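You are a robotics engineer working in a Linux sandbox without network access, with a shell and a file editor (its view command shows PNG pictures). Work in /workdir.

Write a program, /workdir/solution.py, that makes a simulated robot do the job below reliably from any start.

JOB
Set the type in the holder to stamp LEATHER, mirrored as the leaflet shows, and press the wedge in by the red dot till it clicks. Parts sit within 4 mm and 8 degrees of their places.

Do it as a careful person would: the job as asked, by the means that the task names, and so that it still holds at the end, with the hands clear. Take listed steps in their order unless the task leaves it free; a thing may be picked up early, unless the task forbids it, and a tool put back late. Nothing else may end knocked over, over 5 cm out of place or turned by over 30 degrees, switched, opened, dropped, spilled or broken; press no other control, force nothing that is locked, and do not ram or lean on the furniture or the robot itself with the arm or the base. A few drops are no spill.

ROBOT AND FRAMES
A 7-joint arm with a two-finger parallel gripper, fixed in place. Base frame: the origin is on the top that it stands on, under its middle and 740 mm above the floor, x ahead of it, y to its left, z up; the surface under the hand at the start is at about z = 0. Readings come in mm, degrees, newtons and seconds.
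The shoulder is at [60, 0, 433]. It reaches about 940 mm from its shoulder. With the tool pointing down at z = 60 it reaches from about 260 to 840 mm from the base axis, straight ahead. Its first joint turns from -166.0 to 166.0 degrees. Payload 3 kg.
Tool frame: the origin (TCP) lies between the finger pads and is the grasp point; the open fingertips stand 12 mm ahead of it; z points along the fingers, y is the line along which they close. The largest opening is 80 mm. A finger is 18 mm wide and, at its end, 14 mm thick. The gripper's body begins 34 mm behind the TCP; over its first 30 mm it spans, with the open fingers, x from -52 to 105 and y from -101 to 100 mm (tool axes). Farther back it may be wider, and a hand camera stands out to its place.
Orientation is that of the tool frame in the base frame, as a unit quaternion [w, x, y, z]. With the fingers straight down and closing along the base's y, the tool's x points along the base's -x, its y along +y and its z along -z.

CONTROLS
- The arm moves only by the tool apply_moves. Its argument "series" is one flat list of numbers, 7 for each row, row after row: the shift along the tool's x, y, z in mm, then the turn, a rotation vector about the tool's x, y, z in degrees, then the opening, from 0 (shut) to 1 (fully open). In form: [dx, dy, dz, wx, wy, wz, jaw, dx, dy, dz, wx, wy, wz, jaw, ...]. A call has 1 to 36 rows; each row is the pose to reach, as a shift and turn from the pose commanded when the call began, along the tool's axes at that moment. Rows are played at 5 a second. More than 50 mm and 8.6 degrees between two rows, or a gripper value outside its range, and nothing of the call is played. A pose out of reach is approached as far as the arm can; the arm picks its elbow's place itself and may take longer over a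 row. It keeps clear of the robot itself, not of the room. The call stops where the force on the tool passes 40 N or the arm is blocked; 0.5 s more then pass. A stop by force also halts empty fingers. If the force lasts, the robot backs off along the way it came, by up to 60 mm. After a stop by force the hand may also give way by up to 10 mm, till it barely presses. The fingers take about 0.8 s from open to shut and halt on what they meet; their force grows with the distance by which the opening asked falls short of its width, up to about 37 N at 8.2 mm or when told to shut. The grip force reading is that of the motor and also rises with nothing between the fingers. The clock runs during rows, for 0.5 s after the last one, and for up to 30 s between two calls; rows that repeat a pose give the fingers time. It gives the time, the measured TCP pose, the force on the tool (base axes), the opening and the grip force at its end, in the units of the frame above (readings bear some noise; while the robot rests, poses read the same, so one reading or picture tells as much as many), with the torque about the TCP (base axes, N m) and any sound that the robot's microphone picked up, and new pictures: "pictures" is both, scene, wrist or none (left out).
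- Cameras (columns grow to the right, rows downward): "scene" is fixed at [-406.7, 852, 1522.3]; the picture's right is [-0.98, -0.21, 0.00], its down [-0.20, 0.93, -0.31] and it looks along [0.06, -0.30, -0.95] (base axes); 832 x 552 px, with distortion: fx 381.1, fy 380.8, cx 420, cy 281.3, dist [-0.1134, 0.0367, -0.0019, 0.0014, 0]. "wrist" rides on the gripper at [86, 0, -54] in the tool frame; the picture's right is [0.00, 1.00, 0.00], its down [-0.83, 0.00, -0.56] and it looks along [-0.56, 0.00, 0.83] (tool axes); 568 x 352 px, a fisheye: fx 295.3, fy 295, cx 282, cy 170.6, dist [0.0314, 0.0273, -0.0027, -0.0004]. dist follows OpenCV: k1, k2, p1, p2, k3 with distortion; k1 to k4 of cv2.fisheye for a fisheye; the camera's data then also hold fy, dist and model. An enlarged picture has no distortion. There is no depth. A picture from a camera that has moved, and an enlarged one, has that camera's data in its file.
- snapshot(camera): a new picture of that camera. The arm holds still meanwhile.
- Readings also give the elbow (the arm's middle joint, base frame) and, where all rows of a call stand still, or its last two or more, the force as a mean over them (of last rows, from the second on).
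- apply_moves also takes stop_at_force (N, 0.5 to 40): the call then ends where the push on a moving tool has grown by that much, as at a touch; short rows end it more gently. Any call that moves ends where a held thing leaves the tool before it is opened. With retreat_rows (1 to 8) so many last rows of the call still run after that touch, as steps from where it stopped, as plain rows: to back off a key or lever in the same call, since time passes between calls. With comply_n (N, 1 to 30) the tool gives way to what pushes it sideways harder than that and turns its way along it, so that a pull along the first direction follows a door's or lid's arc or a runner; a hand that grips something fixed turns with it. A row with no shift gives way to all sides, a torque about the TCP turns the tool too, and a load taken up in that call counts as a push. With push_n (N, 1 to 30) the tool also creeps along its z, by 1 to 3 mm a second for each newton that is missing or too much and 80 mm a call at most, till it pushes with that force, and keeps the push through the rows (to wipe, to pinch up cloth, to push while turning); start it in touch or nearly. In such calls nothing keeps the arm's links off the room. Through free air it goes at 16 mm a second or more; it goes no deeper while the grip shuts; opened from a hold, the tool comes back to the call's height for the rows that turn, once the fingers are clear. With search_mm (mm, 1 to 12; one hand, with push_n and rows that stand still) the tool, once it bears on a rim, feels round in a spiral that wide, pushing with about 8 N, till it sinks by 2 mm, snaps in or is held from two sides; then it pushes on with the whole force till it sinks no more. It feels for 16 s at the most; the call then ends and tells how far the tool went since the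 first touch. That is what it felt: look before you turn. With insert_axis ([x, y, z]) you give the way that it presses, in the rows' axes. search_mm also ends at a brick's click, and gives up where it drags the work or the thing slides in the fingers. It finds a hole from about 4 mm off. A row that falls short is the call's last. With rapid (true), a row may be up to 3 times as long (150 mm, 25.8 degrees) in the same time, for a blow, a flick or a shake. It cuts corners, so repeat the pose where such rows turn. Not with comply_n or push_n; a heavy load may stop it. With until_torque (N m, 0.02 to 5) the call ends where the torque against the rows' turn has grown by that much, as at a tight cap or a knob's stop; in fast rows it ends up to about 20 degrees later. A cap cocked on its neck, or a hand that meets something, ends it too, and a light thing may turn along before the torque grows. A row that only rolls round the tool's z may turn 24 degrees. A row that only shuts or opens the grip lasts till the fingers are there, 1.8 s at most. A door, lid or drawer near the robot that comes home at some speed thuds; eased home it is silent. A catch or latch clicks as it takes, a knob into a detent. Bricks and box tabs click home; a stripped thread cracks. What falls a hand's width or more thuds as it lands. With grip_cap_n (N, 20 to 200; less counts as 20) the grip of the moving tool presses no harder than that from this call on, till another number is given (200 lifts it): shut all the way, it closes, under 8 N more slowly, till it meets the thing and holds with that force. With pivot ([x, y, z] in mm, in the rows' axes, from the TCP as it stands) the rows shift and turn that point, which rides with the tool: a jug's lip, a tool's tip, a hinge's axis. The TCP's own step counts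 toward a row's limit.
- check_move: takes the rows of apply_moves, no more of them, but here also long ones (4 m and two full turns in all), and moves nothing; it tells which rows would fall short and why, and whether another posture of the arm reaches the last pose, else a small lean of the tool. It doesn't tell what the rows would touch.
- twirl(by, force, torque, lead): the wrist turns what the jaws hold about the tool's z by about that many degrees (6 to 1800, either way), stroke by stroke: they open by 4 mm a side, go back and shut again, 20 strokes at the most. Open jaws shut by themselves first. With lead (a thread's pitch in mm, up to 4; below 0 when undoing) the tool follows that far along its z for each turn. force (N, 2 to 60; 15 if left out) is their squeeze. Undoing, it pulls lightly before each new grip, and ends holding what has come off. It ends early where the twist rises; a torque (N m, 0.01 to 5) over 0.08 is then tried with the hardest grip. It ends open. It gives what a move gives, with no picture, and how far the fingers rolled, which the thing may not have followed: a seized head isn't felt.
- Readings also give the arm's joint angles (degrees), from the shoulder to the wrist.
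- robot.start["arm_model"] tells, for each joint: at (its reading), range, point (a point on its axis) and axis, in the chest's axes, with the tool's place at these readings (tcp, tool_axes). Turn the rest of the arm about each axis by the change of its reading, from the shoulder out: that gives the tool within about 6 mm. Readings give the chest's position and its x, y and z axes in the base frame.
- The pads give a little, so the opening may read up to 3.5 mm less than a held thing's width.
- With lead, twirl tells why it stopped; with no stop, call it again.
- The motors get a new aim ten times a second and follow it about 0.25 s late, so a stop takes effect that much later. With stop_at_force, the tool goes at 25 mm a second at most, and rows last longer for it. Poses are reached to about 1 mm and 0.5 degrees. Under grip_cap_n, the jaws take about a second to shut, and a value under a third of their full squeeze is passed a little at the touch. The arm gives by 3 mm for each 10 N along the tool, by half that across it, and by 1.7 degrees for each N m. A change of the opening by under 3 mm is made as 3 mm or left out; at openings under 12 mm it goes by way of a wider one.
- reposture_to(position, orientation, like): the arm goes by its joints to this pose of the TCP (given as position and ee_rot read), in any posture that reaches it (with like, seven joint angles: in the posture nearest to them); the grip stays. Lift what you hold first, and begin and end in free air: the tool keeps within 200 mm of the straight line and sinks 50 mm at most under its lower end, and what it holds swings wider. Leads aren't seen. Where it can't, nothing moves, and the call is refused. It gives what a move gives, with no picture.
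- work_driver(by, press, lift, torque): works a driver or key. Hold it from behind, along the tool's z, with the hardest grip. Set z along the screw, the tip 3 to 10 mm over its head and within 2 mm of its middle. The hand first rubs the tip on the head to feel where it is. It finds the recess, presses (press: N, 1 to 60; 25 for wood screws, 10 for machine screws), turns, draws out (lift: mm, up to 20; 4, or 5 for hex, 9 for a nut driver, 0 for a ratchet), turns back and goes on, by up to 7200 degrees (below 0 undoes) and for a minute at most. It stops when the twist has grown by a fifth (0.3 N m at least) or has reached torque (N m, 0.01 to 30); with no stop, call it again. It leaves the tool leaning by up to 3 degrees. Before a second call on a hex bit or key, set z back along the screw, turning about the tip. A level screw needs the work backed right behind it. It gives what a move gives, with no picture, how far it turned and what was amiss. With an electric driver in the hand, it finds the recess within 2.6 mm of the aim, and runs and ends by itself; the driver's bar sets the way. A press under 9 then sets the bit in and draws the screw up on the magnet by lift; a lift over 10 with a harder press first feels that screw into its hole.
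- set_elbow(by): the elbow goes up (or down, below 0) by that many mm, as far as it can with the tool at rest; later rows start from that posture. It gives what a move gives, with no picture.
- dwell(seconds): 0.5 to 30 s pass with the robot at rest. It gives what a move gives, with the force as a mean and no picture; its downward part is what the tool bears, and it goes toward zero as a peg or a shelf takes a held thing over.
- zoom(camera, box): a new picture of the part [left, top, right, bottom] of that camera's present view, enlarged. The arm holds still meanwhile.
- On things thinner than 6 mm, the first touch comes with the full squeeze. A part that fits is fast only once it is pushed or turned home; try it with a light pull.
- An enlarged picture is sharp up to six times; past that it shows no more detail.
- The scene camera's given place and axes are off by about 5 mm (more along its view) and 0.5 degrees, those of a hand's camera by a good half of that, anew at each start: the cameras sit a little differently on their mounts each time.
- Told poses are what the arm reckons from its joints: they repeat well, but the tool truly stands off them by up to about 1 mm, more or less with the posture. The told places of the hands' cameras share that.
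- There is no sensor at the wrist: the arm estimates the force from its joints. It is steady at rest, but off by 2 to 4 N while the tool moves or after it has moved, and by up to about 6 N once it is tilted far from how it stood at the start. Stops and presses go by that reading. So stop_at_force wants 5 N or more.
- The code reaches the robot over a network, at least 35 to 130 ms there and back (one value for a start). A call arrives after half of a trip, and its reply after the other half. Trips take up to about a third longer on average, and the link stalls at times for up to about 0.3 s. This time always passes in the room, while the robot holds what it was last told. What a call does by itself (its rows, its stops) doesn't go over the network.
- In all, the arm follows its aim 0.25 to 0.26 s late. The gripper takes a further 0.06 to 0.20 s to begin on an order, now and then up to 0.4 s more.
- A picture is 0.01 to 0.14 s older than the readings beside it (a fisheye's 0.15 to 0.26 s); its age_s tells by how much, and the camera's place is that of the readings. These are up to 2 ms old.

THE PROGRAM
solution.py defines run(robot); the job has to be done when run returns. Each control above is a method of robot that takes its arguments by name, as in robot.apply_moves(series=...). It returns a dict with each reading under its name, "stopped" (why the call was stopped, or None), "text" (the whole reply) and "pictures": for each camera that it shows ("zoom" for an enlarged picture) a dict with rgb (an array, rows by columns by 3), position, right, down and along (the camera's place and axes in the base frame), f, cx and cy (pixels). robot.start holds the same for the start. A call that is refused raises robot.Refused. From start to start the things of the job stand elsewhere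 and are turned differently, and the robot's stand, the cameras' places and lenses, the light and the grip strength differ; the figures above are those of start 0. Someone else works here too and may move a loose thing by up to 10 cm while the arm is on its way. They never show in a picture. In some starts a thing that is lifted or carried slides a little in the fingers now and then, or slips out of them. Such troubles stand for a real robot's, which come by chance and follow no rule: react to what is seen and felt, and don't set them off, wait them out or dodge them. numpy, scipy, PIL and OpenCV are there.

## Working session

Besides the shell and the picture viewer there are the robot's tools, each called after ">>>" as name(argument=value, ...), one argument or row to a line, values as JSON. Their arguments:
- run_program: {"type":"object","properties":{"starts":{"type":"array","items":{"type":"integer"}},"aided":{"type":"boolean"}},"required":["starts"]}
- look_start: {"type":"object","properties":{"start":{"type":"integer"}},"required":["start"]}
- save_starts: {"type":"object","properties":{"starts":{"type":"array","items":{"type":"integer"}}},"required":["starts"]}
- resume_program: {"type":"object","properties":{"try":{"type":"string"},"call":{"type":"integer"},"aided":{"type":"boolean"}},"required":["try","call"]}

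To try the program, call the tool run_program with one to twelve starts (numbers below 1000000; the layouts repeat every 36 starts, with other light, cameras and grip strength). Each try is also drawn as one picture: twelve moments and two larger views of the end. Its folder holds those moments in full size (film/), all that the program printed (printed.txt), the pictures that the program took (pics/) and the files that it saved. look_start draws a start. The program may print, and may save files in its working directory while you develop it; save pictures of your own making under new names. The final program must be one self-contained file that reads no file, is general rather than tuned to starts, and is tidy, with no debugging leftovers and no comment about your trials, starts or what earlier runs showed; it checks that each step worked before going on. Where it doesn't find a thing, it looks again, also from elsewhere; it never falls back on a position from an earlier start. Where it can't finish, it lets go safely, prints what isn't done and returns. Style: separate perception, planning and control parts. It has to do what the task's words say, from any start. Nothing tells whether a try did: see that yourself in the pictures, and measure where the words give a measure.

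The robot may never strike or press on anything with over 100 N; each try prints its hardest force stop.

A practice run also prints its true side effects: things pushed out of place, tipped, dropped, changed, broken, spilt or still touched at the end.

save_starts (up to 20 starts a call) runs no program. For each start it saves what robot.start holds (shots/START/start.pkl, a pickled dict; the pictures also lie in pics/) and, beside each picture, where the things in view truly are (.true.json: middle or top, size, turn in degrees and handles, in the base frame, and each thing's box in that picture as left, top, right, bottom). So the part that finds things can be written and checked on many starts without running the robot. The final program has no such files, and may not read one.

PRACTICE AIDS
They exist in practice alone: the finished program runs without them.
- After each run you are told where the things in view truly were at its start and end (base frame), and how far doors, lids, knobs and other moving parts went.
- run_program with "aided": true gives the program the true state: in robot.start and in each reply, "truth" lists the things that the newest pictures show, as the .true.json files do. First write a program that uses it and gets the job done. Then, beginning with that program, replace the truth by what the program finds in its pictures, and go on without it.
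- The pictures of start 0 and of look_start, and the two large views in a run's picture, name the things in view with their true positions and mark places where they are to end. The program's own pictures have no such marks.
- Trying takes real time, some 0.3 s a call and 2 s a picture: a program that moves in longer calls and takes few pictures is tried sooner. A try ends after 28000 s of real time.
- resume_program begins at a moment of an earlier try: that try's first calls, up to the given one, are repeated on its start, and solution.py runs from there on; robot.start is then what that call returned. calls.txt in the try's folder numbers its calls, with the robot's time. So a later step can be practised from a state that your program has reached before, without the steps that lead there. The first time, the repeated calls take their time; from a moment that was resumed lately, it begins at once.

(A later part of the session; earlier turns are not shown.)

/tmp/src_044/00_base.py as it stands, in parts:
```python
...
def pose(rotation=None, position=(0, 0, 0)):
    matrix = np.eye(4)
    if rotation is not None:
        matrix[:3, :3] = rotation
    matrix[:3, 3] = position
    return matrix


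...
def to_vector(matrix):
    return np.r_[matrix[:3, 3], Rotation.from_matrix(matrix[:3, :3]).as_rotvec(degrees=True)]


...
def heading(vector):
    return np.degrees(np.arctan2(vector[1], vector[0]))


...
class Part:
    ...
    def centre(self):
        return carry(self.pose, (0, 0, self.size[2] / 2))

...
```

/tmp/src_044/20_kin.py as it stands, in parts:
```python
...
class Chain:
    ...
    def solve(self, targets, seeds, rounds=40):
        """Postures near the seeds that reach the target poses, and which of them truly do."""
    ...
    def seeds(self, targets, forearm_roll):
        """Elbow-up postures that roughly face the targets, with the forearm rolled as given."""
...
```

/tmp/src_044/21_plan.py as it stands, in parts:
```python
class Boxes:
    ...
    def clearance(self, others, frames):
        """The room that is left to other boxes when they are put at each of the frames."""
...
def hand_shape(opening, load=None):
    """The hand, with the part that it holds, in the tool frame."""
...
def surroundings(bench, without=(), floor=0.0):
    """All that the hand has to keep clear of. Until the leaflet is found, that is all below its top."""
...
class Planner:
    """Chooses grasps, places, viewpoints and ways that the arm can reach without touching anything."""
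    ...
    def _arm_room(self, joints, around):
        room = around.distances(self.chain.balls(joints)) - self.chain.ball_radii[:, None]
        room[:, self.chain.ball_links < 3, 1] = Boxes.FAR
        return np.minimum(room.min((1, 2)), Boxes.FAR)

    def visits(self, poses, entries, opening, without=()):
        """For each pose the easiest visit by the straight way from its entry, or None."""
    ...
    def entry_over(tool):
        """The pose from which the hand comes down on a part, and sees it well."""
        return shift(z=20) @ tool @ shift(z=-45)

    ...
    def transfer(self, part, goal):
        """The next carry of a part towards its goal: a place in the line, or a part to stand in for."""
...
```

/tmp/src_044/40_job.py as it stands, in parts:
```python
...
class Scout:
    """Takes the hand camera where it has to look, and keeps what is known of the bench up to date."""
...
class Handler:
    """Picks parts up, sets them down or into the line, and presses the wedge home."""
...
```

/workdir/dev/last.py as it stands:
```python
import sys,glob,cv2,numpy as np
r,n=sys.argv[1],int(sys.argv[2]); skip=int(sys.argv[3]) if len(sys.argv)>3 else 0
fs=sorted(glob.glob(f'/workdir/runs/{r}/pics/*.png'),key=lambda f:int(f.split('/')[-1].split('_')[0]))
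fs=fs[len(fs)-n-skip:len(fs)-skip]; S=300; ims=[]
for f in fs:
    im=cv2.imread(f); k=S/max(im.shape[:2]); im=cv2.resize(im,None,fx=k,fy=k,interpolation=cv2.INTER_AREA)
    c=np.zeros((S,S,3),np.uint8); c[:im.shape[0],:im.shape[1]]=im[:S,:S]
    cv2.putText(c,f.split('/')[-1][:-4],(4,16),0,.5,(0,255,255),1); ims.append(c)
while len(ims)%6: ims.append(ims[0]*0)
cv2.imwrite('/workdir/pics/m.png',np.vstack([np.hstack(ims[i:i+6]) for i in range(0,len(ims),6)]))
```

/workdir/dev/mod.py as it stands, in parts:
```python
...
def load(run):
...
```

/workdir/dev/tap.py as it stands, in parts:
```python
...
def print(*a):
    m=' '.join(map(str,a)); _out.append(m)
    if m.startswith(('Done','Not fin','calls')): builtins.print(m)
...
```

View /workdir/runs/046_start195/film.png

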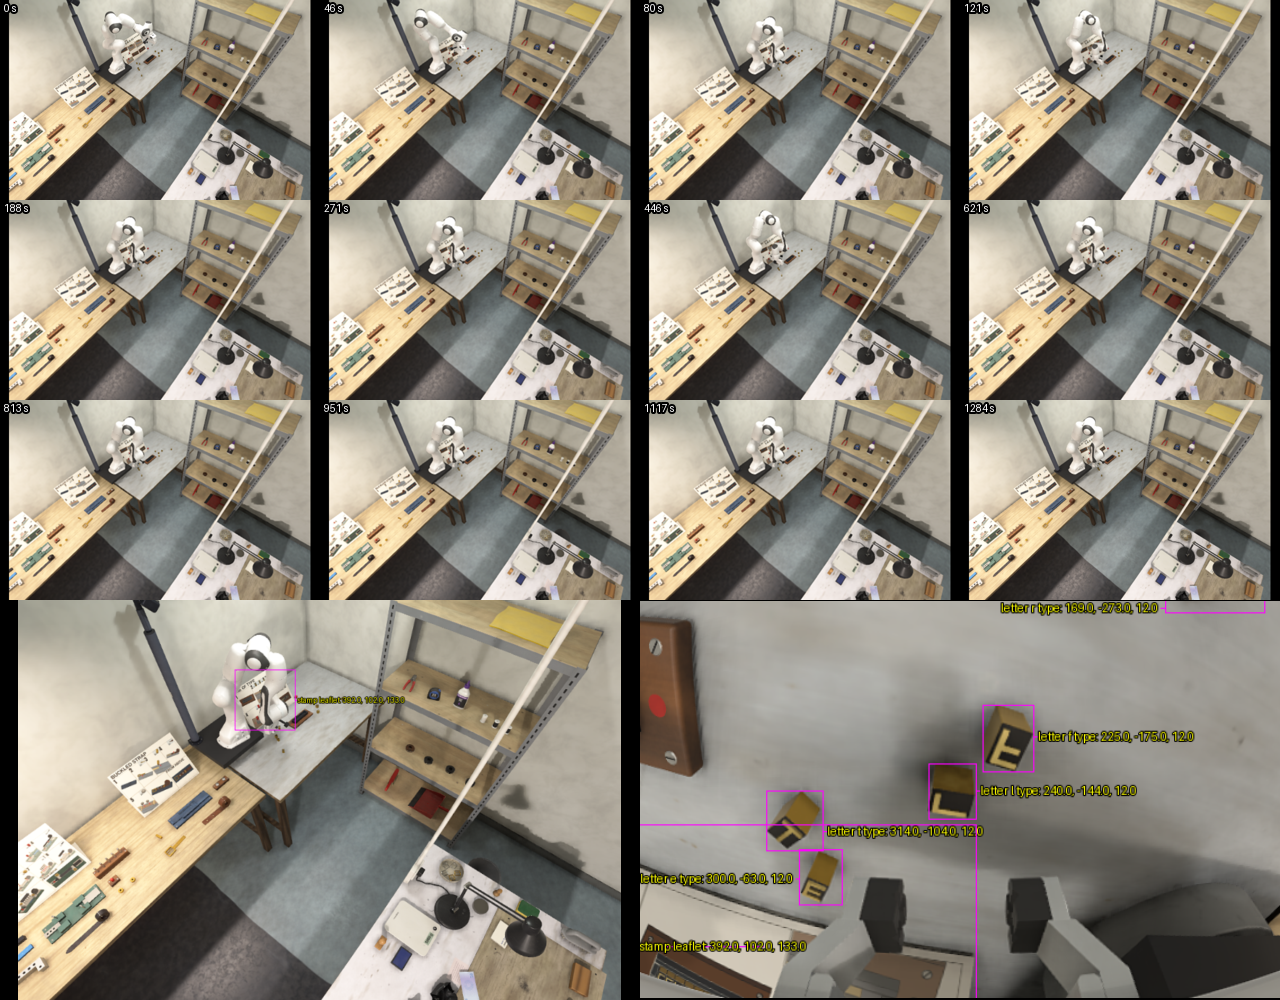

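```bash
cd /workdir && cat dev/tap.py | head -120; cat dev/mk.sh; cat src/20_kin.py
```

```text
import pickle,time,traceback,sys
np.set_printoptions(suppress=True,precision=1,linewidth=200)
import builtins
_out=[]
def print(*a):
    m=' '.join(map(str,a)); _out.append(m)
    if m.startswith(('Done','Not fin','calls')): builtins.print(m)
class Tap:
    def __init__(s,robot):
        s._r=robot; s.start=robot.start; s.Refused=robot.Refused; s.log=[]; s.last=robot.start; s.n=0
    def __getattr__(s,n):
        def f(**k):
            s.n+=1
            try: r=getattr(s._r,n)(**k)
            except s.Refused as e:
                print('     #%d REFUSED'%s.n,n,str(e)[:200],np.array(s.last['joint angles']),np.array(k.get('like',0)),np.array(k.get('position',0))); raise
            if 'position' in r: s.last=r
            fr=[x.name for x in traceback.extract_stack()[:-1]]
            for c,p in (r.get('pictures') or {}).items():
                tr=r.get('truth') or []; tr=tr if isinstance(tr,list) else tr['things']
                p=dict(p); 
                s.log.append(dict(tag='/'.join(x for x in fr[-5:] if x not in('zoom','look','close_view','run','_step','<module>')),n=s.n,cam=c,pic=p,pos=s.last['position'],rot=s.last['ee_rot'],j=s.last['joint angles'],w=s.last['gripper_width'],truth=tr))
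            if n in('apply_moves','reposture_to') and (r['stopped'] or 'heard' in r['text'] or 'reach' in r['text'] or ('_insert' in fr[-4:] and 'stop_at_force' in k) or 'press_wedge' in fr[-4:]):
                H=JOB.bench.holder if JOB.bench.holder is not None else np.eye(4)
                print('     #%d t=%.0f'%(s.n,r['t']),fr[-3],carry(inverse(H),r['position']),'F',np.array(r['ft_force'])@H[:3,:3],'w',r['gripper_width'],(r['stopped'] or '')[:44],[l[:70] for l in r['text'].splitlines() if l.startswith('heard') or 'reach' in l])
            return r
        return f
def desc(p):
    if not isinstance(p,Part): return str(p)
    return '%s%s%s'%(p.name[:5]+'~'*p.doubtful,p.centre.round().astype(int),(' up%s yaw%.0f'%(p.up.astype(int),heading(p.pose[:3,0 if p.upright else 2]))+(' lean%.0f'%np.degrees(np.arccos(min(1,p.pose[2,:3]@p.up))) if p.pose[2,:3]@p.up<.999 else '')) if p.measured else '?')
def trace(cls,name,before=None,after=None):
    old=getattr(cls,name)
    def w(self,*a,**k):
        if before: print('#%d t=%.0f'%(TAP.n,TAP.last['t']),name,before(self,*a,**k))
        r=old(self,*a,**k)
        if after:
            m=after(self,r,*a)
            if m: print('   ',name,'->',m)
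        return r
    setattr(cls,name,w)
_seen=set()
def news(self,r,*a):
    global _seen
    now=set(self.bench.loose); m=' '.join('+'+desc(p).replace(' up[0 0 1]','') for p in now-_seen)+' '+' '.join('-'+p.name[:5] for p in _seen-now); _seen=now
    return m.strip()
tl=lambda T:np.degrees(np.arctan2(T[2,0],-T[2,2]))
trace(Handler,'carry',lambda s,p,t:'%s %s tilt %.0f->%.0f cost %.1f to %s'%(desc(p),'LINE' if t.into_line else 'table',tl(t.pick.pose),tl(t.put.pose),t.cost,t.put.pose[:3,3]))
trace(Handler,'press_wedge',lambda s:'')
trace(Scout,'scan',None,news)
def truth_near(p):
    ts=[t for t in TAP.log[-1]['truth'] if 'centre' in t]
    if not ts: return ''
    t=min(ts,key=lambda t:np.linalg.norm(np.array(t['centre'])-p.centre))
    return ' TRUE '+str({k:v for k,v in t.items() if k not in('box','handles')})
trace(Scout,'examine',lambda s,p:desc(p),lambda s,r,p:news(s,r)+truth_near(p))
trace(Scout,'search',lambda s,n:n)
trace(Scout,'look_over',lambda s,p,side=0:p)
trace(Scout,'check',None,lambda s,r,p:(_seen.discard(p),_seen.add(r),_seen.discard(r),'%s moved %s'%(desc(r),r.centre-p.centre))[-1])
trace(Scout,'read_line',None,lambda s,r:'%s of %d'%(sorted(r),len(s.bench.line)))
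trace(Handler,'unload',lambda s:'')
trace(Scout,'calibrate',None,lambda s,r:'holder %s %.1f leaflet %s %.0f mount %s t=%.0f'%(s.bench.holder[:2,3],heading(s.bench.holder[:3,0]),carry(s.bench.leaflet,(0,96.5,0))[:2],heading(s.bench.leaflet[:3,0]),to_vector(s.arm.mount),TAP.last['t']))
trace(Scout,'face',None,lambda s,r,*a:'' if r else 'NO VIEW')
_ar=as_read; _co=channel_offset
def as_read(view,expected):
    r=_ar(view,expected)
    if 'insert' in sys._getframe(1).f_code.co_name: print('    seen',expected.name,None if r is None else to_vector(inverse(expected.pose)@r.pose)[[0,1,5]])
    return r
def channel_offset(*a):
    r=_co(*a); print('    channel',r and round(r,2)); return r
_run=run; _Job=Job
def Job(robot):
    global JOB
    JOB=_Job(robot); return JOB
def run(robot):
    global TAP
    TAP=Tap(robot); t0=time.process_time(); _seen.clear(); _out.clear()
    try: _run(TAP)
    finally:
        print('calls',TAP.n,'pics',len(TAP.log),'t',TAP.last['t'],'cpu %.0f'%(time.process_time()-t0),'setbacks',sum(m.startswith('Trying') for m in _out),'slips',sum('slipped' in m for m in _out),'refusals',sum('REFUSED' in m for m in _out))
        open('trace.txt','w').write('\n'.join(_out)+'\n')
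        for e in TAP.log: e['pic']['rgb']=cv2.imencode('.png',e['pic']['rgb'])[1]
        pickle.dump(dict(log=TAP.log,mount=JOB.arm.mount,white=JOB.arm.white,holder=JOB.bench.holder,leaflet=JOB.bench.leaflet,loose=[vars(p) for p in JOB.bench.loose],line=[vars(p) for p in JOB.bench.line],table_points=JOB.bench.table_points,failed=JOB.planner.failed,start={k:v for k,v in robot.start.items() if k in('arm_model','chest position')}),open('log.pkl','wb'))
#!/bin/sh
cd /workdir; cat src/*.py dev/tap.py $1 > solution.py; python3 -c "import ast;ast.parse(open('solution.py').read())"
# ======================================================================================
# Planning
# ======================================================================================

class Chain:
    """The arm's kinematics, for many postures at once."""

    LIMIT_MARGIN = 5.0

    def __init__(self, start):
        model = start["arm_model"]
        chest = np.array(start["chest position"], float)
        self.reference = np.array(model["at"], float)
        self.low, self.high = np.array(model["range"], float).T + [[self.LIMIT_MARGIN], [-self.LIMIT_MARGIN]]
        self.points = np.array(model["point"], float) + chest
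        self.axes = np.array(model["axis"], float)
        self.axes /= np.linalg.norm(self.axes, axis=1, keepdims=True)
        self.cross = np.array([np.cross(np.eye(3), axis) for axis in self.axes])
        self.tool = pose(Rotation.from_matrix(np.array(model["tool_axes"]).T).as_matrix(), model["tcp"] + chest)
        self.shoulder = self.points[0]
        self.ball_links, self.ball_centres, self.ball_radii = map(np.array, zip(*self._balls()))

    def _balls(self):
        """Balls that cover the moving links: (link, centre in the reference posture, radius)."""
        wrist, along, across = self.points[4], self.axes[4], self.axes[5]
        up = -self.tool[:3, 2]
        over_tool = self.tool[:3, 3] + up * np.dot(wrist - self.tool[:3, 3], up)
        yield from ((2, self.points[2] - self.axes[2] * back, 66) for back in (40, 120))
        yield from ((3, self.points[3] + self.axes[3] * side, 66) for side in (-50, 50))
        yield from ((4, wrist - along * back, 62) for back in (230, 300))
        yield from ((4, wrist - along * back + across * 70, 42) for back in (70, 120, 170))
        yield from ((4, wrist + across * side, 56) for side in (0, 35, 70))
        yield from ((5, over_tool + up * rise, 52) for rise in (-25, 35))
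        yield 5, (wrist + over_tool) / 2, 56
        yield 6, carry(self.tool, (0, 0, -130)), 46

    def links(self, joints):
        """How each link has moved from the reference posture: rotations and shifts."""
        angles = np.radians(joints - self.reference)[:, :, None, None]
        steps = np.eye(3) + np.sin(angles) * self.cross + (1 - np.cos(angles)) * (self.cross @ self.cross)
        offsets = self.points - np.einsum("njab,jb->nja", steps, self.points)
        for j in range(1, 7):
            offsets[:, j] = offsets[:, j - 1] + np.einsum("nab,nb->na", steps[:, j - 1], offsets[:, j])
            steps[:, j] = steps[:, j - 1] @ steps[:, j]
        return steps, offsets

    def _tools(self, rotations, offsets):
        last = np.tile(np.eye(4), (len(rotations), 1, 1))
        last[:, :3, :3], last[:, :3, 3] = rotations[:, 6], offsets[:, 6]
        return last @ self.tool

    def tools(self, joints):
        return self._tools(*self.links(np.atleast_2d(joints)))

    def balls(self, joints):
        rotations, offsets = self.links(joints)
        return (np.einsum("nkab,kb->nka", rotations[:, self.ball_links], self.ball_centres)
                + offsets[:, self.ball_links])

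    def solve(self, targets, seeds, rounds=40):
        """Postures near the seeds that reach the target poses, and which of them truly do."""
        joints = np.clip(np.array(seeds, float), self.low, self.high)
        lever = 300.0
        reached = np.zeros(len(joints), bool)
        for _ in range(rounds):
            live = np.flatnonzero(~reached)
            rotations, offsets = self.links(joints[live])
            tools = self._tools(rotations, offsets)
            twist = Rotation.from_matrix(targets[live, :3, :3] @ tools[:, :3, :3].transpose(0, 2, 1)).as_rotvec()
            error = np.c_[(targets[live, :3, 3] - tools[:, :3, 3]) / lever, twist]
            size = np.linalg.norm(error, axis=1)
            reached[live] = size < 0.002
            if reached.all():
                break
            axes = np.einsum("njab,jb->nja", rotations, self.axes)
            points = np.einsum("njab,jb->nja", rotations, self.points) + offsets
            jacobian = np.concatenate([np.cross(axes, tools[:, None, :3, 3] - points) / lever, axes], axis=2)
            damping = np.eye(6) * (1e-4 + 0.05 * size ** 2)[:, None, None]
            for _ in range(2):
                normal = jacobian.transpose(0, 2, 1) @ jacobian + damping
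                step = (jacobian @ np.linalg.solve(normal, error[:, :, None]))[:, :, 0]
                jacobian[((joints[live] <= self.low) & (step < 0)) | ((joints[live] >= self.high) & (step > 0))] = 0
            step *= np.minimum(1, 0.35 / (np.abs(step).max(axis=1, keepdims=True) + 1e-9))
            joints[live] = np.clip(joints[live] + np.degrees(step), self.low, self.high)
        return joints, reached

    def seeds(self, targets, forearm_roll):
        """Elbow-up postures that roughly face the targets, with the forearm rolled as given."""
        away = targets[:, :3, 3] - 150 * targets[:, :3, 2] - self.shoulder
        reach = np.hypot(away[:, 0], away[:, 1])
        joints = np.zeros((len(targets), 7))
        joints[:, 0] = heading(away.T)
        joints[:, 1] = np.interp(reach, (200, 450, 780), (10, 35, 75))
        joints[:, 3] = np.interp(reach, (200, 450, 780), (165, 135, 55))
        joints[:, 4] = forearm_roll
        joints[:, 5] = 30
        relative = self.tools(joints)[:, :3, :3].transpose(0, 2, 1) @ targets[:, :3, :3]
        spin = np.degrees(np.arctan2(relative[:, 1, 0] - relative[:, 0, 1], relative[:, 0, 0] + relative[:, 1, 1]))
        middle = (self.low[6] + self.high[6]) / 2
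        joints[:, 6] = middle + wrap(spin - middle)
        return joints
```

```bash
cd /workdir && cat > dev/why.py <<'EOF'
_Job.MOST_STEPS=7
_chk=Scout.check; _T={}
_car=Handler.carry
def _carry(self,part,transfer):
    _T['t']=transfer; print('   grasp',to_vector(transfer.grasp.approach),'opening',transfer.opening,'joints',transfer.pick.joints)
    return _car(self,part,transfer)
Handler.carry=_carry
def _check(self,part):
    r=_chk(self,part); t=_T['t']
    for tag,p in (('planned',part),('measured',r)):
        tool=p.pose@t.grasp.approach; around=surroundings(self.bench,[r]); entry=Planner.entry_over(tool)
        rooms=[float(around.clearance(hand_shape(t.opening),(tool+s*(entry-tool))[None])[0]-5*s) for s in (0,.15,.35,.6,1)]
        js=[self.planner.chain.solve(tool[None],self.planner.chain.seeds(tool[None],fr)) for fr in (0,70,-70,130,-130)]
        print('      ',tag,'%.2f %.2f %.2f'%(*p.centre[:2],heading(p.pose[:3,0])),'rooms',['%.2f'%x for x in rooms],'ik',[(bool(ok[0]),round(float(self.planner._arm_room(j,around)[0]),1)) for j,ok in js],self.planner.visits(tool,entry,t.opening,[r])[0] is not None)
    return r
Scout.check=_check
EOF
dev/mk.sh dev/why.py
```

```text
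(no output)
```

>>> run_program(
  starts=[195],
)

```text
start 195: the program ran to its end; ended at 191 s after 129 calls; force stops 0; side effects: none; picture: runs/047_start195/film.png
truly, at the start (base frame, mm): letter l type middle [240.0, -144.0, 12.0], turned 94.0 degrees; letter e type middle [300.0, -63.0, 12.0], turned -17.0 degrees; letter a type middle [654.0, -168.0, 12.0], turned 178.0 degrees; letter t type middle [314.0, -104.0, 12.0], turned 140.0 degrees; letter h type middle [840.0, -265.0, 12.0], turned 86.0 degrees; letter e type middle [609.0, -211.0, 12.0], turned -105.0 degrees; letter r type middle [169.0, -273.0, 12.0], turned -49.0 degrees; locking wedge middle [642.0, 28.0, 8.0], turned 119.0 degrees; letter f type middle [225.0, -175.0, 12.0], turned -3.0 degrees; stamp leaflet middle [392.0, 102.0, 133.0], turned -1.0 degrees; letter p type middle [655.0, -105.0, 12.0], turned 5.0 degrees; letter k type middle [725.0, -175.0, 12.0], turned -6.0 degrees
truly, at the end (base frame, mm): letter l type middle [528.0, -155.0, 36.0], turned 0.0 degrees; letter a type middle [500.0, -155.0, 36.0], turned 0.0 degrees; letter h type middle [840.0, -265.0, 12.0], turned 86.0 degrees; letter e type middle [515.0, -155.0, 36.0], turned 0.0 degrees; locking wedge middle [642.0, 28.0, 8.0], turned 119.0 degrees; letter p type middle [655.0, -105.0, 12.0], turned 5.0 degrees; letter k type middle [725.0, -175.0, 12.0], turned -6.0 degrees; stamp leaflet middle [392.0, 102.0, 133.0], turned -1.0 degrees
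Not finished: there were too many setbacks. Left to do: set the T, set the H, set the E, set the R, set the wedge, press the wedge home.
calls 129 pics 41 t 190.8 cpu 19 setbacks 2 slips 1 refusals 0
```

```bash
cd /workdir && ls -d runs/*195; grep -v REFUSED runs/047_start195/trace.txt | cut -c1-260 | tail -60
```

```text
runs/046_start195
runs/047_start195
    calibrate -> holder [ 475.  -153.7] 0.6 leaflet [390.3  97.7] -1 mount [ 0.   3.5  1.8 -0.1  0.1 -0.2] t=41
#22 t=41 look_over [ 185.3 -186.9    0. ]
    scan -> +E[300 -60  12] yaw-16 +L[ 240 -142   12] yaw94 +T[ 314 -101   12] yaw141 +F[ 226 -173   12] yaw-3 +R[ 170 -272   12] yaw-48
#30 t=46 look_over [ 475.3 -183.7    0. ]
    scan -> +E[ 611 -208   12] yaw-104 +K[ 726 -171   11] yaw-5 +wedge[638  30  10]? +A[ 655 -164   12] yaw179
#36 t=50 look_over [ 765.3 -180.4    0. ]
    scan -> +P[ 655 -104   12] yaw6 +H[ 841 -262   12] yaw87 +wedge[640  27  10]? -wedge
   grasp [   0.    -4.    16.1 -127.3  127.3    0. ] opening 24.0 joints [-15.3  27.6  -5.6 155.1 134.9   3.7  20.7]
#41 t=56 carry L[ 240 -142   12] up[0 0 1] yaw94 table tilt -0->-0 cost 9.1 to [ 308.6 -263.6   16.1]
    check -> L[ 238 -143   12] up[0 0 1] yaw94 moved [-2.6 -0.9  0. ]
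       planned 240.18 -141.82 94.00 rooms ['1.65', '1.88', '0.88', '15.65', '20.00'] ik [(False, -1.2), (True, 25.0), (True, 25.0), (True, 25.0), (True, 25.0)] True
       measured 237.54 -142.70 94.00 rooms ['-0.07', '-0.82', '0.65', '15.65', '20.00'] ik [(False, -2.4), (True, 25.0), (True, 25.0), (True, 25.0), (True, 25.0)] False
Trying again: the way to the L is no longer free.
   grasp [   0.8   -3.9   16.2 -139.9  113.3    0. ] opening 26.0 joints [-15.3  27.5  -5.9 155.4 135.5   3.9   7.8]
#47 t=68 carry L[ 238 -143   12] up[0 0 1] yaw94 table tilt -0->-0 cost 10.0 to [ 308.6 -263.6   16.1]
    scan -> +L[ 238 -143   12] yaw94
    check -> L[ 238 -143   12] up[0 0 1] yaw94 moved [ 0.  -0.5  0. ]
       planned 237.54 -142.70 94.00 rooms ['2.15', '3.52', '2.52', '15.65', '20.00'] ik [(False, 10.3), (True, 25.0), (True, 25.0), (True, 25.0), (True, 25.0)] True
       measured 237.57 -143.20 94.00 rooms ['2.15', '3.41', '2.41', '15.65', '20.00'] ik [(False, 10.4), (True, 25.0), (True, 25.0), (True, 25.0), (True, 25.0)] True
     #57 t=88 _swing [-172.4 -109.9   80.1] F [-0.5  0.9 -0.8] w 0.0 the held thing left the tool; the commanded  []
Trying again: the part slipped out of the fingers.
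#57 t=88 look_over [ 303.8 -265.5   80.1]
    scan -> +L[ 305 -263   12] yaw-56 +wedge[638  32  10]? -wedge
    read_line -> [] of 0
   grasp [ -3.2   0.   22.5   0.  180.    0. ] opening 28.0 joints [-46.9  25.4   0.  158.2  -0.   -3.6   9.1]
#65 t=96 carry L[ 305 -263   12] up[0 0 1] yaw-56 LINE tilt -0->-0 cost 1.3 to [ 525.  -153.1   46.5]
    check -> L[ 305 -264   12] up[0 0 1] yaw-56 moved [-0.2 -1.1  0. ]
       planned 305.21 -263.19 -56.00 rooms ['8.50', '17.50', '23.25', '22.00', '20.00'] ik [(True, 25.0), (True, 25.0), (True, 25.0), (True, 25.0), (True, -4.4)] True
       measured 304.99 -264.30 -56.00 rooms ['8.50', '17.50', '23.25', '22.00', '20.00'] ik [(True, 25.0), (True, 25.0), (True, 25.0), (True, 25.0), (True, -5.5)] True
    seen L [1.  0.2 2. ]
    channel -0.63
     #79 t=116 _feel_for_channel [43.8 -0.8 59.8] F [ 2.   0.6 -0.7] w 17.3  []
     #80 t=119 _feel_for_channel [43.9 -0.9 45.8] F [-1.5  0.4  4.5] w 17.3  []
     #82 t=122 _insert [50.6 -1.  46.3] F [-3.8  1.8 -1.6] w 17.3  []
   grasp [ -2.8   0.   22.5   0.  180.    0. ] opening 28.0 joints [-20.4  41.7   0.  114.9   0.   23.4  83.6]
#86 t=126 carry E[ 611 -208   12] up[0 0 1] yaw-104 LINE tilt -0->-0 cost 2.0 to [ 512.5 -153.2   46.5]
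    check -> E[ 609 -210   12] up[0 0 1] yaw-104 moved [-1.5 -1.9  0. ]
       planned 610.52 -207.90 -104.00 rooms ['8.00', '7.97', '15.50', '22.00', '20.00'] ik [(True, 25.0), (True, 25.0), (False, 25.0), (True, 25.0), (False, 25.0)] True
       measured 609.01 -209.79 -104.00 rooms ['7.72', '6.97', '15.50', '22.00', '20.00'] ik [(True, 25.0), (True, 25.0), (False, 25.0), (True, 25.0), (False, 25.0)] True
    seen E [-0.8  1.   1. ]
    channel -0.5
     #100 t=146 _feel_for_channel [32.5 -0.6 59.4] F [-0.4  1.6  1. ] w 17.3  []
     #101 t=149 _feel_for_channel [33.2 -0.9 47.5] F [0.4 1.2 0.1] w 17.3 stopped in row 11: the force on the tool cha []
     #103 t=152 _insert [37.2 -0.7 48. ] F [-0.8  1.4  0.1] w 17.3 stopped in row 9: the force on the tool chan []
   grasp [ -1.2   0.   22.5   0.  180.    0. ] opening 28.0 joints [ -15.4   44.9    0.   108.     0.    27.1 -194.4]
#107 t=156 carry A[ 655 -164   12] up[0 0 1] yaw179 LINE tilt -0->-0 cost 2.7 to [ 499.  -153.4   46.5]
    check -> A[ 654 -166   12] up[0 0 1] yaw179 moved [-1.  -1.8  0. ]
       planned 654.56 -163.80 179.00 rooms ['8.27', '17.00', '18.52', '22.00', '20.00'] ik [(True, 25.0), (False, -32.8), (True, 25.0), (False, 4.2), (True, 25.0)] True
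       measured 653.53 -165.59 179.00 rooms ['8.50', '17.00', '20.32', '22.00', '20.00'] ik [(True, 25.0), (False, -32.4), (True, 25.0), (False, 4.8), (True, 25.0)] True
    seen A [0.5 0.2 2. ]
    channel -0.39
     #122 t=181 _feel_for_channel [18.7 -0.5 59.6] F [ 0.4 -0.1 -1.2] w 17.3  []
     #123 t=184 _feel_for_channel [19.1 -0.7 47.1] F [0.5 1.6 0.2] w 17.3 stopped in row 11: the force on the tool cha []
     #125 t=187 _insert [23.1 -0.5 47.4] F [-1.9  0.9  0.4] w 17.3 stopped in row 9: the force on the tool chan []
Not finished: there were too many setbacks. Left to do: set the T, set the H, set the E, set the R, set the wedge, press the wedge home.
calls 129 pics 41 t 190.8 cpu 19 setbacks 2 slips 1 refusals 0
```

```bash
cd /workdir && python3 dev/last.py 046_start195 12 100; python3 - <<'EOF'
import glob,json
fs=sorted(glob.glob('runs/046_start195/pics/*wrist.json'),key=lambda f:int(f.split('/')[-1].split('_')[0]))
for f in fs[6:26]:
    j=json.load(open(f)); print(f.split('/')[-1],j.get('position'),j.get('along'))
EOF
cat src/11_parts.py
```

```text
063_wrist.json [262.2, -225.1, 136.4] [-0.1543, 0.5379, -0.8288]
070_wrist.json [330.4, -133.5, 135.5] [-0.5616, -0.0413, -0.8264]
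077_wrist.json [262.6, -224.8, 135.8] [-0.1571, 0.5399, -0.8269]
084_wrist.json [330.3, -133.7, 136.2] [-0.5597, -0.037, -0.8279]
091_wrist.json [262.0, -225.0, 136.4] [-0.1554, 0.5395, -0.8275]
097_wrist.json [329.7, -133.0, 136.0] [-0.5592, -0.0402, -0.828]
103_wrist.json [262.6, -224.8, 135.8] [-0.1562, 0.5403, -0.8268]
109_wrist.json [330.4, -134.0, 135.7] [-0.5627, -0.038, -0.8258]
115_wrist.json [261.9, -226.1, 136.4] [-0.1537, 0.5421, -0.8261]
121_wrist.json [329.9, -133.2, 136.2] [-0.5599, -0.0412, -0.8275]
127_wrist.json [261.7, -225.5, 135.4] [-0.1559, 0.5413, -0.8263]
133_wrist.json [330.5, -133.7, 135.9] [-0.5603, -0.04, -0.8273]
139_wrist.json [262.7, -225.1, 136.2] [-0.1595, 0.5413, -0.8256]
145_wrist.json [330.1, -133.3, 136.2] [-0.5602, -0.0388, -0.8274]
151_wrist.json [262.4, -225.3, 135.7] [-0.1588, 0.5391, -0.8272]
156_wrist.json [331.0, -133.9, 135.6] [-0.5655, -0.0383, -0.8239]
162_wrist.json [261.5, -225.2, 135.4] [-0.1519, 0.5427, -0.8261]
168_wrist.json [330.0, -133.6, 135.8] [-0.5638, -0.0371, -0.825]
173_wrist.json [262.5, -225.2, 135.8] [-0.1551, 0.5413, -0.8265]
179_wrist.json [330.3, -133.3, 135.7] [-0.5608, -0.0401, -0.827]
def brassiness(tones):
    """From -1 to 1: how surely a colour is that of brass."""
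    return np.clip((yellowness(tones) - redness(tones) - 0.13) / 0.07, -1, 1)


def wedginess(tones):
    """From -1 to 1: how surely a colour is that of the wedge."""
    return np.clip((redness(tones) - yellowness(tones) - 0.3) / 0.15, -1, 1)


def softened(view, place, blur):
    """The picture's colours, blurred by that many mm as seen at the place."""
    scale = view.focal[0] / np.linalg.norm(view.eye - place)
    return cv2.GaussianBlur(view.tones, (0, 0), max(0.6, blur * scale))


def silhouettes(view, shapes):
    """The pixels that convex shapes, each given by its corners, cover."""
    mask = np.zeros(view.size[::-1], np.uint8)
    for pixels in map(view.project, shapes):
        if (pixels > -1000).all():
            cv2.fillConvexPoly(mask, cv2.convexHull(np.int32(pixels.round())), 1)
    return mask > 0


def known_colours(view, bench, parts, play):
    """The pixels whose colour the red dot or one of these parts accounts for."""
    shapes = [carry(part.pose, box_corners(*part.bounds + np.array([[-play], [play]]))) for part in parts]
    return silhouettes(view, [*shapes, carry(bench.holder, DOT + box_corners((-8, -8, 0), (8, 8, 0)))])


def part_colours(view):
    """The pixels of a whole picture that have the colour of brass or of the wedge."""
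    tones = cv2.GaussianBlur(view.tones, (0, 0), 0.8)
    return np.maximum(brassiness(tones), wedginess(tones)) > 0


def shows(view, part):
    """Whether there is something of a part's colour where the part should be."""
    covered = silhouettes(view, [part.corners])
    return (part_colours(view) & covered).sum() > 0.08 * covered.sum()


def on_work_table(view, place, bench):
    """Whether a place lies in the open, with the holder or the table's own colour round it."""
    ring = place + [carry(turn("z", angle), [(30, 0, -10), (42, 0, -10), (54, 0, -10)]) for angle in range(0, 360, 15)]
    tones, seen = view.sample(ring)
    foreign = ((np.abs(redness(tones)) > 0.12) | (np.abs(yellowness(tones)) > 0.15)) & seen
    foreign &= (np.abs(carry(inverse(bench.holder), ring)[..., :2]) > np.add(PLATE_HALF, 15)).any(-1)
    under_stand = (np.clip(place, *STAND) == place)[:2].all()
    return foreign.sum() < 0.28 * seen.sum() and not under_stand


def unexplained(view, bench):
    """Parts on the table or the holder that the picture shows and that are not yet known, the largest first."""
    mask = part_colours(view) & ~known_colours(view, bench, bench.loose + bench.line, 3.5)
    mask = cv2.morphologyEx(np.uint8(mask), cv2.MORPH_CLOSE, np.ones((5, 5)))
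    count, labels, sizes, middles = cv2.connectedComponentsWithStats(mask)
    blobs = []
    for label in range(1, count):
        places = [view.on_level(middles[label], level + 10) for level in (RAIL_TOP, CHANNEL_FLOOR, PLATE_TOP, 0)]
        place = next((place for place in places if bench.ground(place) > place[2] - 11), places[-1])
        distance = np.linalg.norm(place - view.eye)
        area = sizes[label, cv2.CC_STAT_AREA] * (distance / view.focal[0]) ** 2
        if 25 < area < 2500 and distance < 620 and on_work_table(view, place, bench):
            tones = view.tones[labels == label]
            mere_reflection = np.percentile(tones[:, 0], 90) < view.table_tones[0] - 1.1
            if not mere_reflection:
                blobs.append((area, unmeasured(WEDGE if wedginess(tones).mean() > 0 else UNREAD, place)))
    return [part for _, part in sorted(blobs, key=lambda blob: -blob[0])]


@functools.lru_cache(maxsize=None)
def face_images(name, step):
    """The raised letter and the shoulder under it, as images with this many mm to the pixel."""
    x, y, _ = grid(np.eye(4), WIDTHS[name] / 2, DEPTH / 2, step).transpose(2, 0, 1)
    letter = np.zeros(x.shape, np.float32)
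    for line in GLYPHS[name]:
        for number, (start, end) in enumerate(zip(line, line[1:])):
            way = complex(*end) - complex(*start)
            local = (x + 1j * y - complex(*start)) * abs(way) / way
            depth = np.min([local.real + (STROKE / 2 if number else 0), abs(way) - local.real,
                            STROKE / 2 - np.abs(local.imag)], axis=0)
            letter = np.maximum(letter, np.clip(depth / step + 0.5, 0, 1)).astype(np.float32)
    return letter, np.ones_like(letter)


def face_pattern(name, step, slant):
    """How bright a letter's face looks from a slant; the walls of its strokes lie between light and dark."""
    letter, shoulder = face_images(name, step)

    def sunk(image, share):
        offset = slant * share * (FACE_HEIGHT - BODY_HEIGHT) / step
        return cv2.warpAffine(image, np.c_[np.eye(2), offset], image.shape[::-1])

    return np.maximum(letter, 0.4 * np.max([sunk(letter, 0.5), sunk(letter, 1), 1 - sunk(shoulder, 1)], axis=0))


def match_faces(view, light, face, reach, step, names, spins):
    """For each letter, its best match near the face's frame: (score, name, frame), the best first."""
    best = {name: (-1.0, name, face) for name in names}
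    for spin in spins:
        frame = face @ turn("z", spin)
        image, _ = view.sample(grid(frame, reach + DEPTH / 2, reach + DEPTH / 2, step), light)
        eye = carry(inverse(frame), view.eye)
        for name in names:
            scores = cv2.matchTemplate(image, face_pattern(name, step, eye[:2] / eye[2]), cv2.TM_CCOEFF_NORMED)
            peak = np.unravel_index(scores.argmax(), scores.shape)
            if scores[peak] > best[name][0]:
                offset = (peak - (np.array(scores.shape) - 1) / 2) * step
                best[name] = scores[peak], name, frame @ shift(*offset[::-1])
    return sorted(best.values(), key=lambda match: -match[0])


def looks_cast(view, tones, name, face):
    """Whether bright brass strokes stand on a dark, grey shoulder where this letter would be."""
    step, eye = 0.25, carry(inverse(face), view.eye)
    pattern = face_pattern(name, step, eye[:2] / eye[2])
    points = grid(face, WIDTHS[name] / 2, DEPTH / 2, step)
    samples, glare = view.sample(points, tones)[0], view.sample(points, np.uint8(view.glare))[0]
    brass, strokes, shoulder = brassiness(samples), pattern > 0.9, pattern < 0.1
    return (np.where(glare, 1, brass)[strokes].mean() > 0.2
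            and np.maximum(brass, wedginess(samples))[shoulder].mean() < 0
            and samples[strokes, 1].mean() - samples[shoulder, 1].mean() > 0.4)


def read_face(view, face, reach, names=GLYPHS, spins=range(0, 360, 10)):
    """The type whose face shows near this frame, and how well it matches; (None, 0) if that is not clear."""
    eye = carry(inverse(face), view.eye)
    if eye[2] < 0.4 * np.linalg.norm(eye):
        return None, 0.0
    tones = softened(view, face[:3, 3], 0.2)
    light = tones[..., :2].mean(-1)
    matches = [match_faces(view, light, frame, 1.0, 0.2, [name], range(-7, 8))[0]
               for _, name, frame in match_faces(view, light, face, reach, 0.5, names, spins)[:3]]
    matches = sorted((match for match in matches if looks_cast(view, tones, *match[1:])), key=lambda match: -match[0])
    (score, name, frame), (second, _, _) = (matches + [(0.0, None, None)] * 2)[:2]
    if score < 0.68 or score - second < 0.05:
        return None, 0.0
    return Part(name, frame @ shift(z=-FACE_HEIGHT), WIDTHS[name]), score


def skin(part, count):
    """Points spread over the triangles of a part's surface, and each one's share of the outward area."""
    hull = ConvexHull(part.outline)
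    first, second, third = hull.points[hull.simplices].transpose(1, 0, 2)[:, :, None]
    shares = (np.mgrid[:count, :count].reshape(2, -1, 1) + 1 / 3) / count
    shares = np.where(shares.sum(0) > 1, 1 - shares, shares)
    areas = np.linalg.norm(np.cross(second - first, third - first), axis=-1) / 2 / count ** 2
    return first + shares[0] * (second - first) + shares[1] * (third - first), hull.equations[:, :3] * areas


class BlockFit:
    """Lays a part's shape over pictures so that it covers as much of its colour, and as little else, as it can."""

    SHIFTS, FLAT_MOVES, ALL_MOVES = (0, 1), (0, 1, 5), range(6)
    MAP_HALF, MAP_STEP = 50.0, 0.5

    def __init__(self, views, place, red, bench, others):
        self.views, self.place, self.evidence, self.shadows = views, place, {}, {}
        relief = bench.relief(grid(shift(*place), self.MAP_HALF, self.MAP_HALF, self.MAP_STEP), others)
        self.solid = ndimage.minimum_filter(np.float32(relief), 7) - 1.5
        rails = carry(bench.holder, box_corners((*np.negative(RAIL_HALF), PLATE_TOP), (*RAIL_HALF, RAIL_TOP)))
        for view in views:
            tones, free = softened(view, place, 0.25), ~known_colours(view, bench, others, 0.5)
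            sides = np.maximum(wedginess(tones) if red else brassiness(tones), view.glare - np.float32(1))
            dark = np.clip((view.table_tones[1] - tones[..., 1] - 0.7) / 0.15, -1, 1)
            dark[silhouettes(view, [rails]) & (dark > 0)] = 0
            scale = view.focal[0] / np.linalg.norm(view.eye - place)
            images = [np.where(free, image, np.minimum(image, 0))
                      for image in (sides, sides if red else np.maximum(sides, dark))]
            for count, blur in ((4, 1.5), (9, 0.5)):
                self.evidence[view, count] = [cv2.GaussianBlur(image, (0, 0), blur * scale) for image in images]
            slope = (view.eye - place)[1::-1] / (view.eye - place)[2] / self.MAP_STEP
            self.shadows[view] = np.max([ndimage.shift(self.solid, -rise * slope, order=0, mode="nearest") - rise
                                         for rise in range(0, 34)], axis=0)

    def _under(self, heights, points):
        """Which points lie under a map of heights."""
        cells = (points[..., :2] - self.place[:2] + self.MAP_HALF) / self.MAP_STEP
        return points[..., 2] < cv2.remap(heights, np.float32(cells), None, cv2.INTER_NEAREST,
                                          borderMode=cv2.BORDER_REPLICATE)

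    def cover(self, part, poses, count=9):
        """For each pose: the evidence under what shows of the shape, and that area, both in mm2 per picture."""
        points, areas = skin(part, count)
        ends = np.repeat(np.abs(areas[:, 2]) > 0.9 * np.linalg.norm(areas, axis=1), count ** 2)
        points = points.reshape(-1, 3) @ poses[:, :3, :3].transpose(0, 2, 1) + poses[:, None, :3, 3]
        total = np.zeros((2, len(poses)))
        for view in self.views:
            sight = view.eye - points.mean(1)
            sight = np.einsum("na,nab->nb", sight / np.linalg.norm(sight, axis=1, keepdims=True), poses[:, :3, :3])
            weights = np.repeat(np.maximum(sight @ areas.T, 0), count ** 2, axis=1)
            weights *= ~self._under(self.shadows[view], points)
            for image, chosen in zip(self.evidence[view, count], (~ends, ends)):
                samples, seen = view.sample(points[:, chosen], image)
                total += (samples * seen * weights[:, chosen]).sum(1), weights[:, chosen].sum(1)
        total /= len(self.views)
        total[0] -= self._under(self.solid, points) @ np.repeat(np.linalg.norm(areas, axis=1), count ** 2)
        return total

    def climb(self, part, moves=FLAT_MOVES):
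        """The best fit near the part's present pose, and its score."""
        units = np.diag([1, 1, 1, 4, 4, 4])[list(moves)]
        units = np.r_[units, -units]
        steps = np.array([np.zeros(6), *units, *(a + b for a, b in itertools.combinations(units, 2) if any(a + b))])
        for size in (1.5, 0.6, 0.25):
            changes = np.array([from_vector(step * size) for step in steps])
            for _ in range(8):
                poses = shift(*part.centre) @ changes @ shift(*-part.centre) @ part.pose
                scores = self.cover(part, poses)[0]
                part = part.moved(poses[scores.argmax()])
                if scores.argmax() == 0:
                    break
        return scores.max(), part

    def search(self, shape, up, places, reach):
        """Good fits of the shape at rest with this axis upward, near one of the places on the ground."""
        offsets = grid(np.eye(4), reach, reach, 3.0).reshape(-1, 3)
        fits = []
        for quarter in range(4 if shape.name == WEDGE and not up[2] else 2):
            poses = np.array([shape.resting(up, *place[:2], quarter * 90 + yaw, place[2]).pose
                              for place in places for yaw in range(0, 90, 15)])
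            poses = np.repeat(poses[None], len(offsets), axis=0)
            poses[:, :, :3, 3] += offsets[:, None]
            poses = poses.reshape(-1, 4, 4)
            fits.append(self.climb(shape.moved(poses[self.cover(shape, poses, 4)[0].argmax()])))
        return fits

    def search_leaning(self, shape, centre):
        """Good fits of the shape in any attitude, near this centre."""
        turns = np.array([pose(each) for each in Rotation.random(400, random_state=0).as_matrix()])
        poses = np.repeat((turns @ shift(z=-shape.size[2] / 2))[:, None], 18, axis=1)
        poses[:, :, :3, 3] += centre + list(itertools.product((-2.5, 0, 2.5), (-2.5, 0, 2.5), (0, 3.5)))
        scores = self.cover(shape, poses.reshape(-1, 4, 4), 4)[0].reshape(len(turns), -1)
        return [self.climb(shape.moved(poses[best, scores[best].argmax()]), self.ALL_MOVES)
                for best in np.argsort(scores.max(1))[-5:]]

    def quality(self, part):
        evidence, area = self.cover(part, part.pose[None])
        return evidence[0] / max(area[0], 50.0)


def same_way(first, second, play=5.0):
    """Whether two poses of a block are nearly the same, but for a half turn about its length."""
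    agreement = np.diag(first.pose[:3, :3].T @ second.pose[:3, :3])
    return abs(agreement[0]) > 0.96 and agreement[2] > 0.96 and apart(first, second) < play


def standing_type(views, grounds):
    """The type that stands on one of these places; with several pictures, two have to agree on it."""
    readings = []
    for ground in grounds:
        parts = [reading for reading in (read_face(view, shift(*ground + FACE_HEIGHT * UP), 12) for view in views)
                 if reading[0]]
        for part, score in parts:
            agreeing = sum(other.name == part.name and same_way(other, part) for other, _ in parts)
            if agreeing >= min(2, len(views)):
                readings.append((agreeing + score, part))
    return max(readings, key=lambda reading: reading[0], default=(0, None))[1]


def oriented_type(fit, block):
    """The type that fills a fitted block, if a picture shows its face or at least its bare foot."""
    flip = shift(z=FACE_HEIGHT) @ turn("x", 180)
    ends = list(itertools.product(fit.views, (block.pose, block.pose @ flip)))
    for view, end in ends:
        part, _ = read_face(view, end @ shift(z=FACE_HEIGHT), 4, spins=(0, 90, 180, 270))
        if part:
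            part = part.moved(end @ turn("z", 90 * round(heading(end[:3, :3].T @ part.pose[:3, 0]) / 90)))
            return fit.climb(part.moved(shift(z=block.bottom - part.bottom) @ part.pose))[1]
    for view, end in ends:
        eye, foot = carry(inverse(end), view.eye), grid(end, block.width / 2 - 2, DEPTH / 2 - 2, 0.5)
        tones, seen = view.sample(foot, softened(view, block.centre, 0.25))
        if -eye[2] > 0.45 * np.linalg.norm(eye) and ((brassiness(tones) > 0) & seen).mean() > 0.93:
            return block.moved(end)
    return None


def identify(views, rough, bench):
    """The part that enlarged pictures show where a roughly known one is, or None if nothing fits them."""
    place, red = rough.centre, rough.name == WEDGE
    others = [part for part in bench.loose + bench.line if part is not rough and (part.measured or not red)]
    sight = (place - views[0].eye) / (place - views[0].eye)[2]
    levels = set(bench.ground(grid(shift(*place), 12, 12, 6)).flat)
    if CHANNEL_FLOOR in levels and bench.line:
        levels.add(CHANNEL_FLOOR + FACE_HEIGHT)
    grounds = [place + sight * (level + 10 - place[2]) - 10 * UP for level in levels]
    part = None if red else standing_type(views, grounds)
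    if part and all(apart(part, other) > 9 for other in others):
        return part
    if len(views) < (3 if any(levels) else 2):
        return None
    fit = BlockFit(views, place, red, bench, others)
    shapes = [Part(WEDGE, np.eye(4), WIDTHS[WEDGE])] if red else [Part(UNREAD, np.eye(4), width) for width in (13, 16)]
    ups = AXES[[0, 1, 2, 5]] if red else AXES[:3]
    fits = [each for shape in shapes for up in ups for each in fit.search(shape, up, grounds, 6)]
    fits.sort(key=lambda each: -each[0])
    if len(views) > 2:
        leaning = [each for shape in shapes for each in fit.search_leaning(shape, fits[0][1].centre)]
        fits = sorted(fits + [each for each in leaning if each[0] > fits[0][0] + 20], key=lambda each: -each[0])
    score, block = fits[0]
    guess = replace(block, doubtful=True)
    if fit.quality(block) < 0.7:
        return guess if fit.quality(block) > 0.4 else None
    if not red:
        return oriented_type(fit, block) or guess
    rival = next(other_score for other_score, other in fits if not same_way(other, block))
    return block if score - rival > 22 - 6 * (len(views) - 2) else guess


def as_block(view, expected, bench, others=(), moves=BlockFit.FLAT_MOVES):
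    """The part as its outline places it, or None if no such outline shows about where it is expected."""
    fit = BlockFit([view], expected.centre, expected.name == WEDGE, bench, others)
    _, part = fit.climb(expected, moves)
    return part if same_way(part, expected, 8) and fit.quality(part) > 0.5 else None


def as_read(view, expected):
    """An upright type as it is read, or None if it does not stand the right way round where it is expected."""
    if expected.name not in GLYPHS:
        return None
    part, _ = read_face(view, expected.pose @ shift(z=FACE_HEIGHT), 7, spins=(0,))
    return part if part and part.name == expected.name else None


def stands_in_line(view, expected, bench, play):
    """Whether a type reads right at its place in the line; or the wedge fills its place and juts out nowhere."""
    if expected.name != WEDGE:
        part = as_read(view, expected)
        return bool(part) and apart(part, expected) < play and gap_between(part.pose, expected.pose)[1] < 7
    wedge, red = expected.moved(expected.pose @ shift(-1.5)), wedginess(softened(view, expected.centre, 0.25)) > 0
    top = silhouettes(view, [carry(wedge.pose, box_corners((-5, -6.5, BODY_HEIGHT), (5, 6.5, BODY_HEIGHT)))])
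    beside = known_colours(view, bench, [wedge], 9.0) & ~known_colours(view, bench, [wedge], 2.0)
    return (red & top).sum() > 0.8 * top.sum() and (red & beside).sum() < 0.1 * top.sum()


def holder_by_screws(view, holder):
    """The holder's place as this picture's screws show it, which takes out the small errors of the arm."""
    misses = [seen - carry(holder, screw) for screw, seen in find_screws(view, holder, 5)]
    return shift(*np.median(misses, axis=0)) @ holder if misses else holder


def channel_offset(view, stretch):
    """How far to the side the picture shows a stretch of the rails, given by a frame on top of them; or None."""
    step = 0.1
    tones, seen = view.sample(grid(stretch, 12, RAIL_HALF[1] + 5, step), softened(view, stretch[:3, 3], 0.15))
    profile, count = np.median(warmth(tones), axis=1), round(10 / step)
    edges = []
    for side in (profile[:count], profile[::-1][:count]):
        plate, rail = np.median(side[:count // 5]), np.median(side[-count // 5:])
        edges += [np.clip((side - rail) / (plate - rail), 0, 1).sum() * step] if plate - rail > 0.15 else []
    if len(edges) < 2 or seen.mean() < 0.9 or abs(sum(edges) - 10) > 2.5:
        return None
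    return (edges[0] - edges[1]) / 2
```

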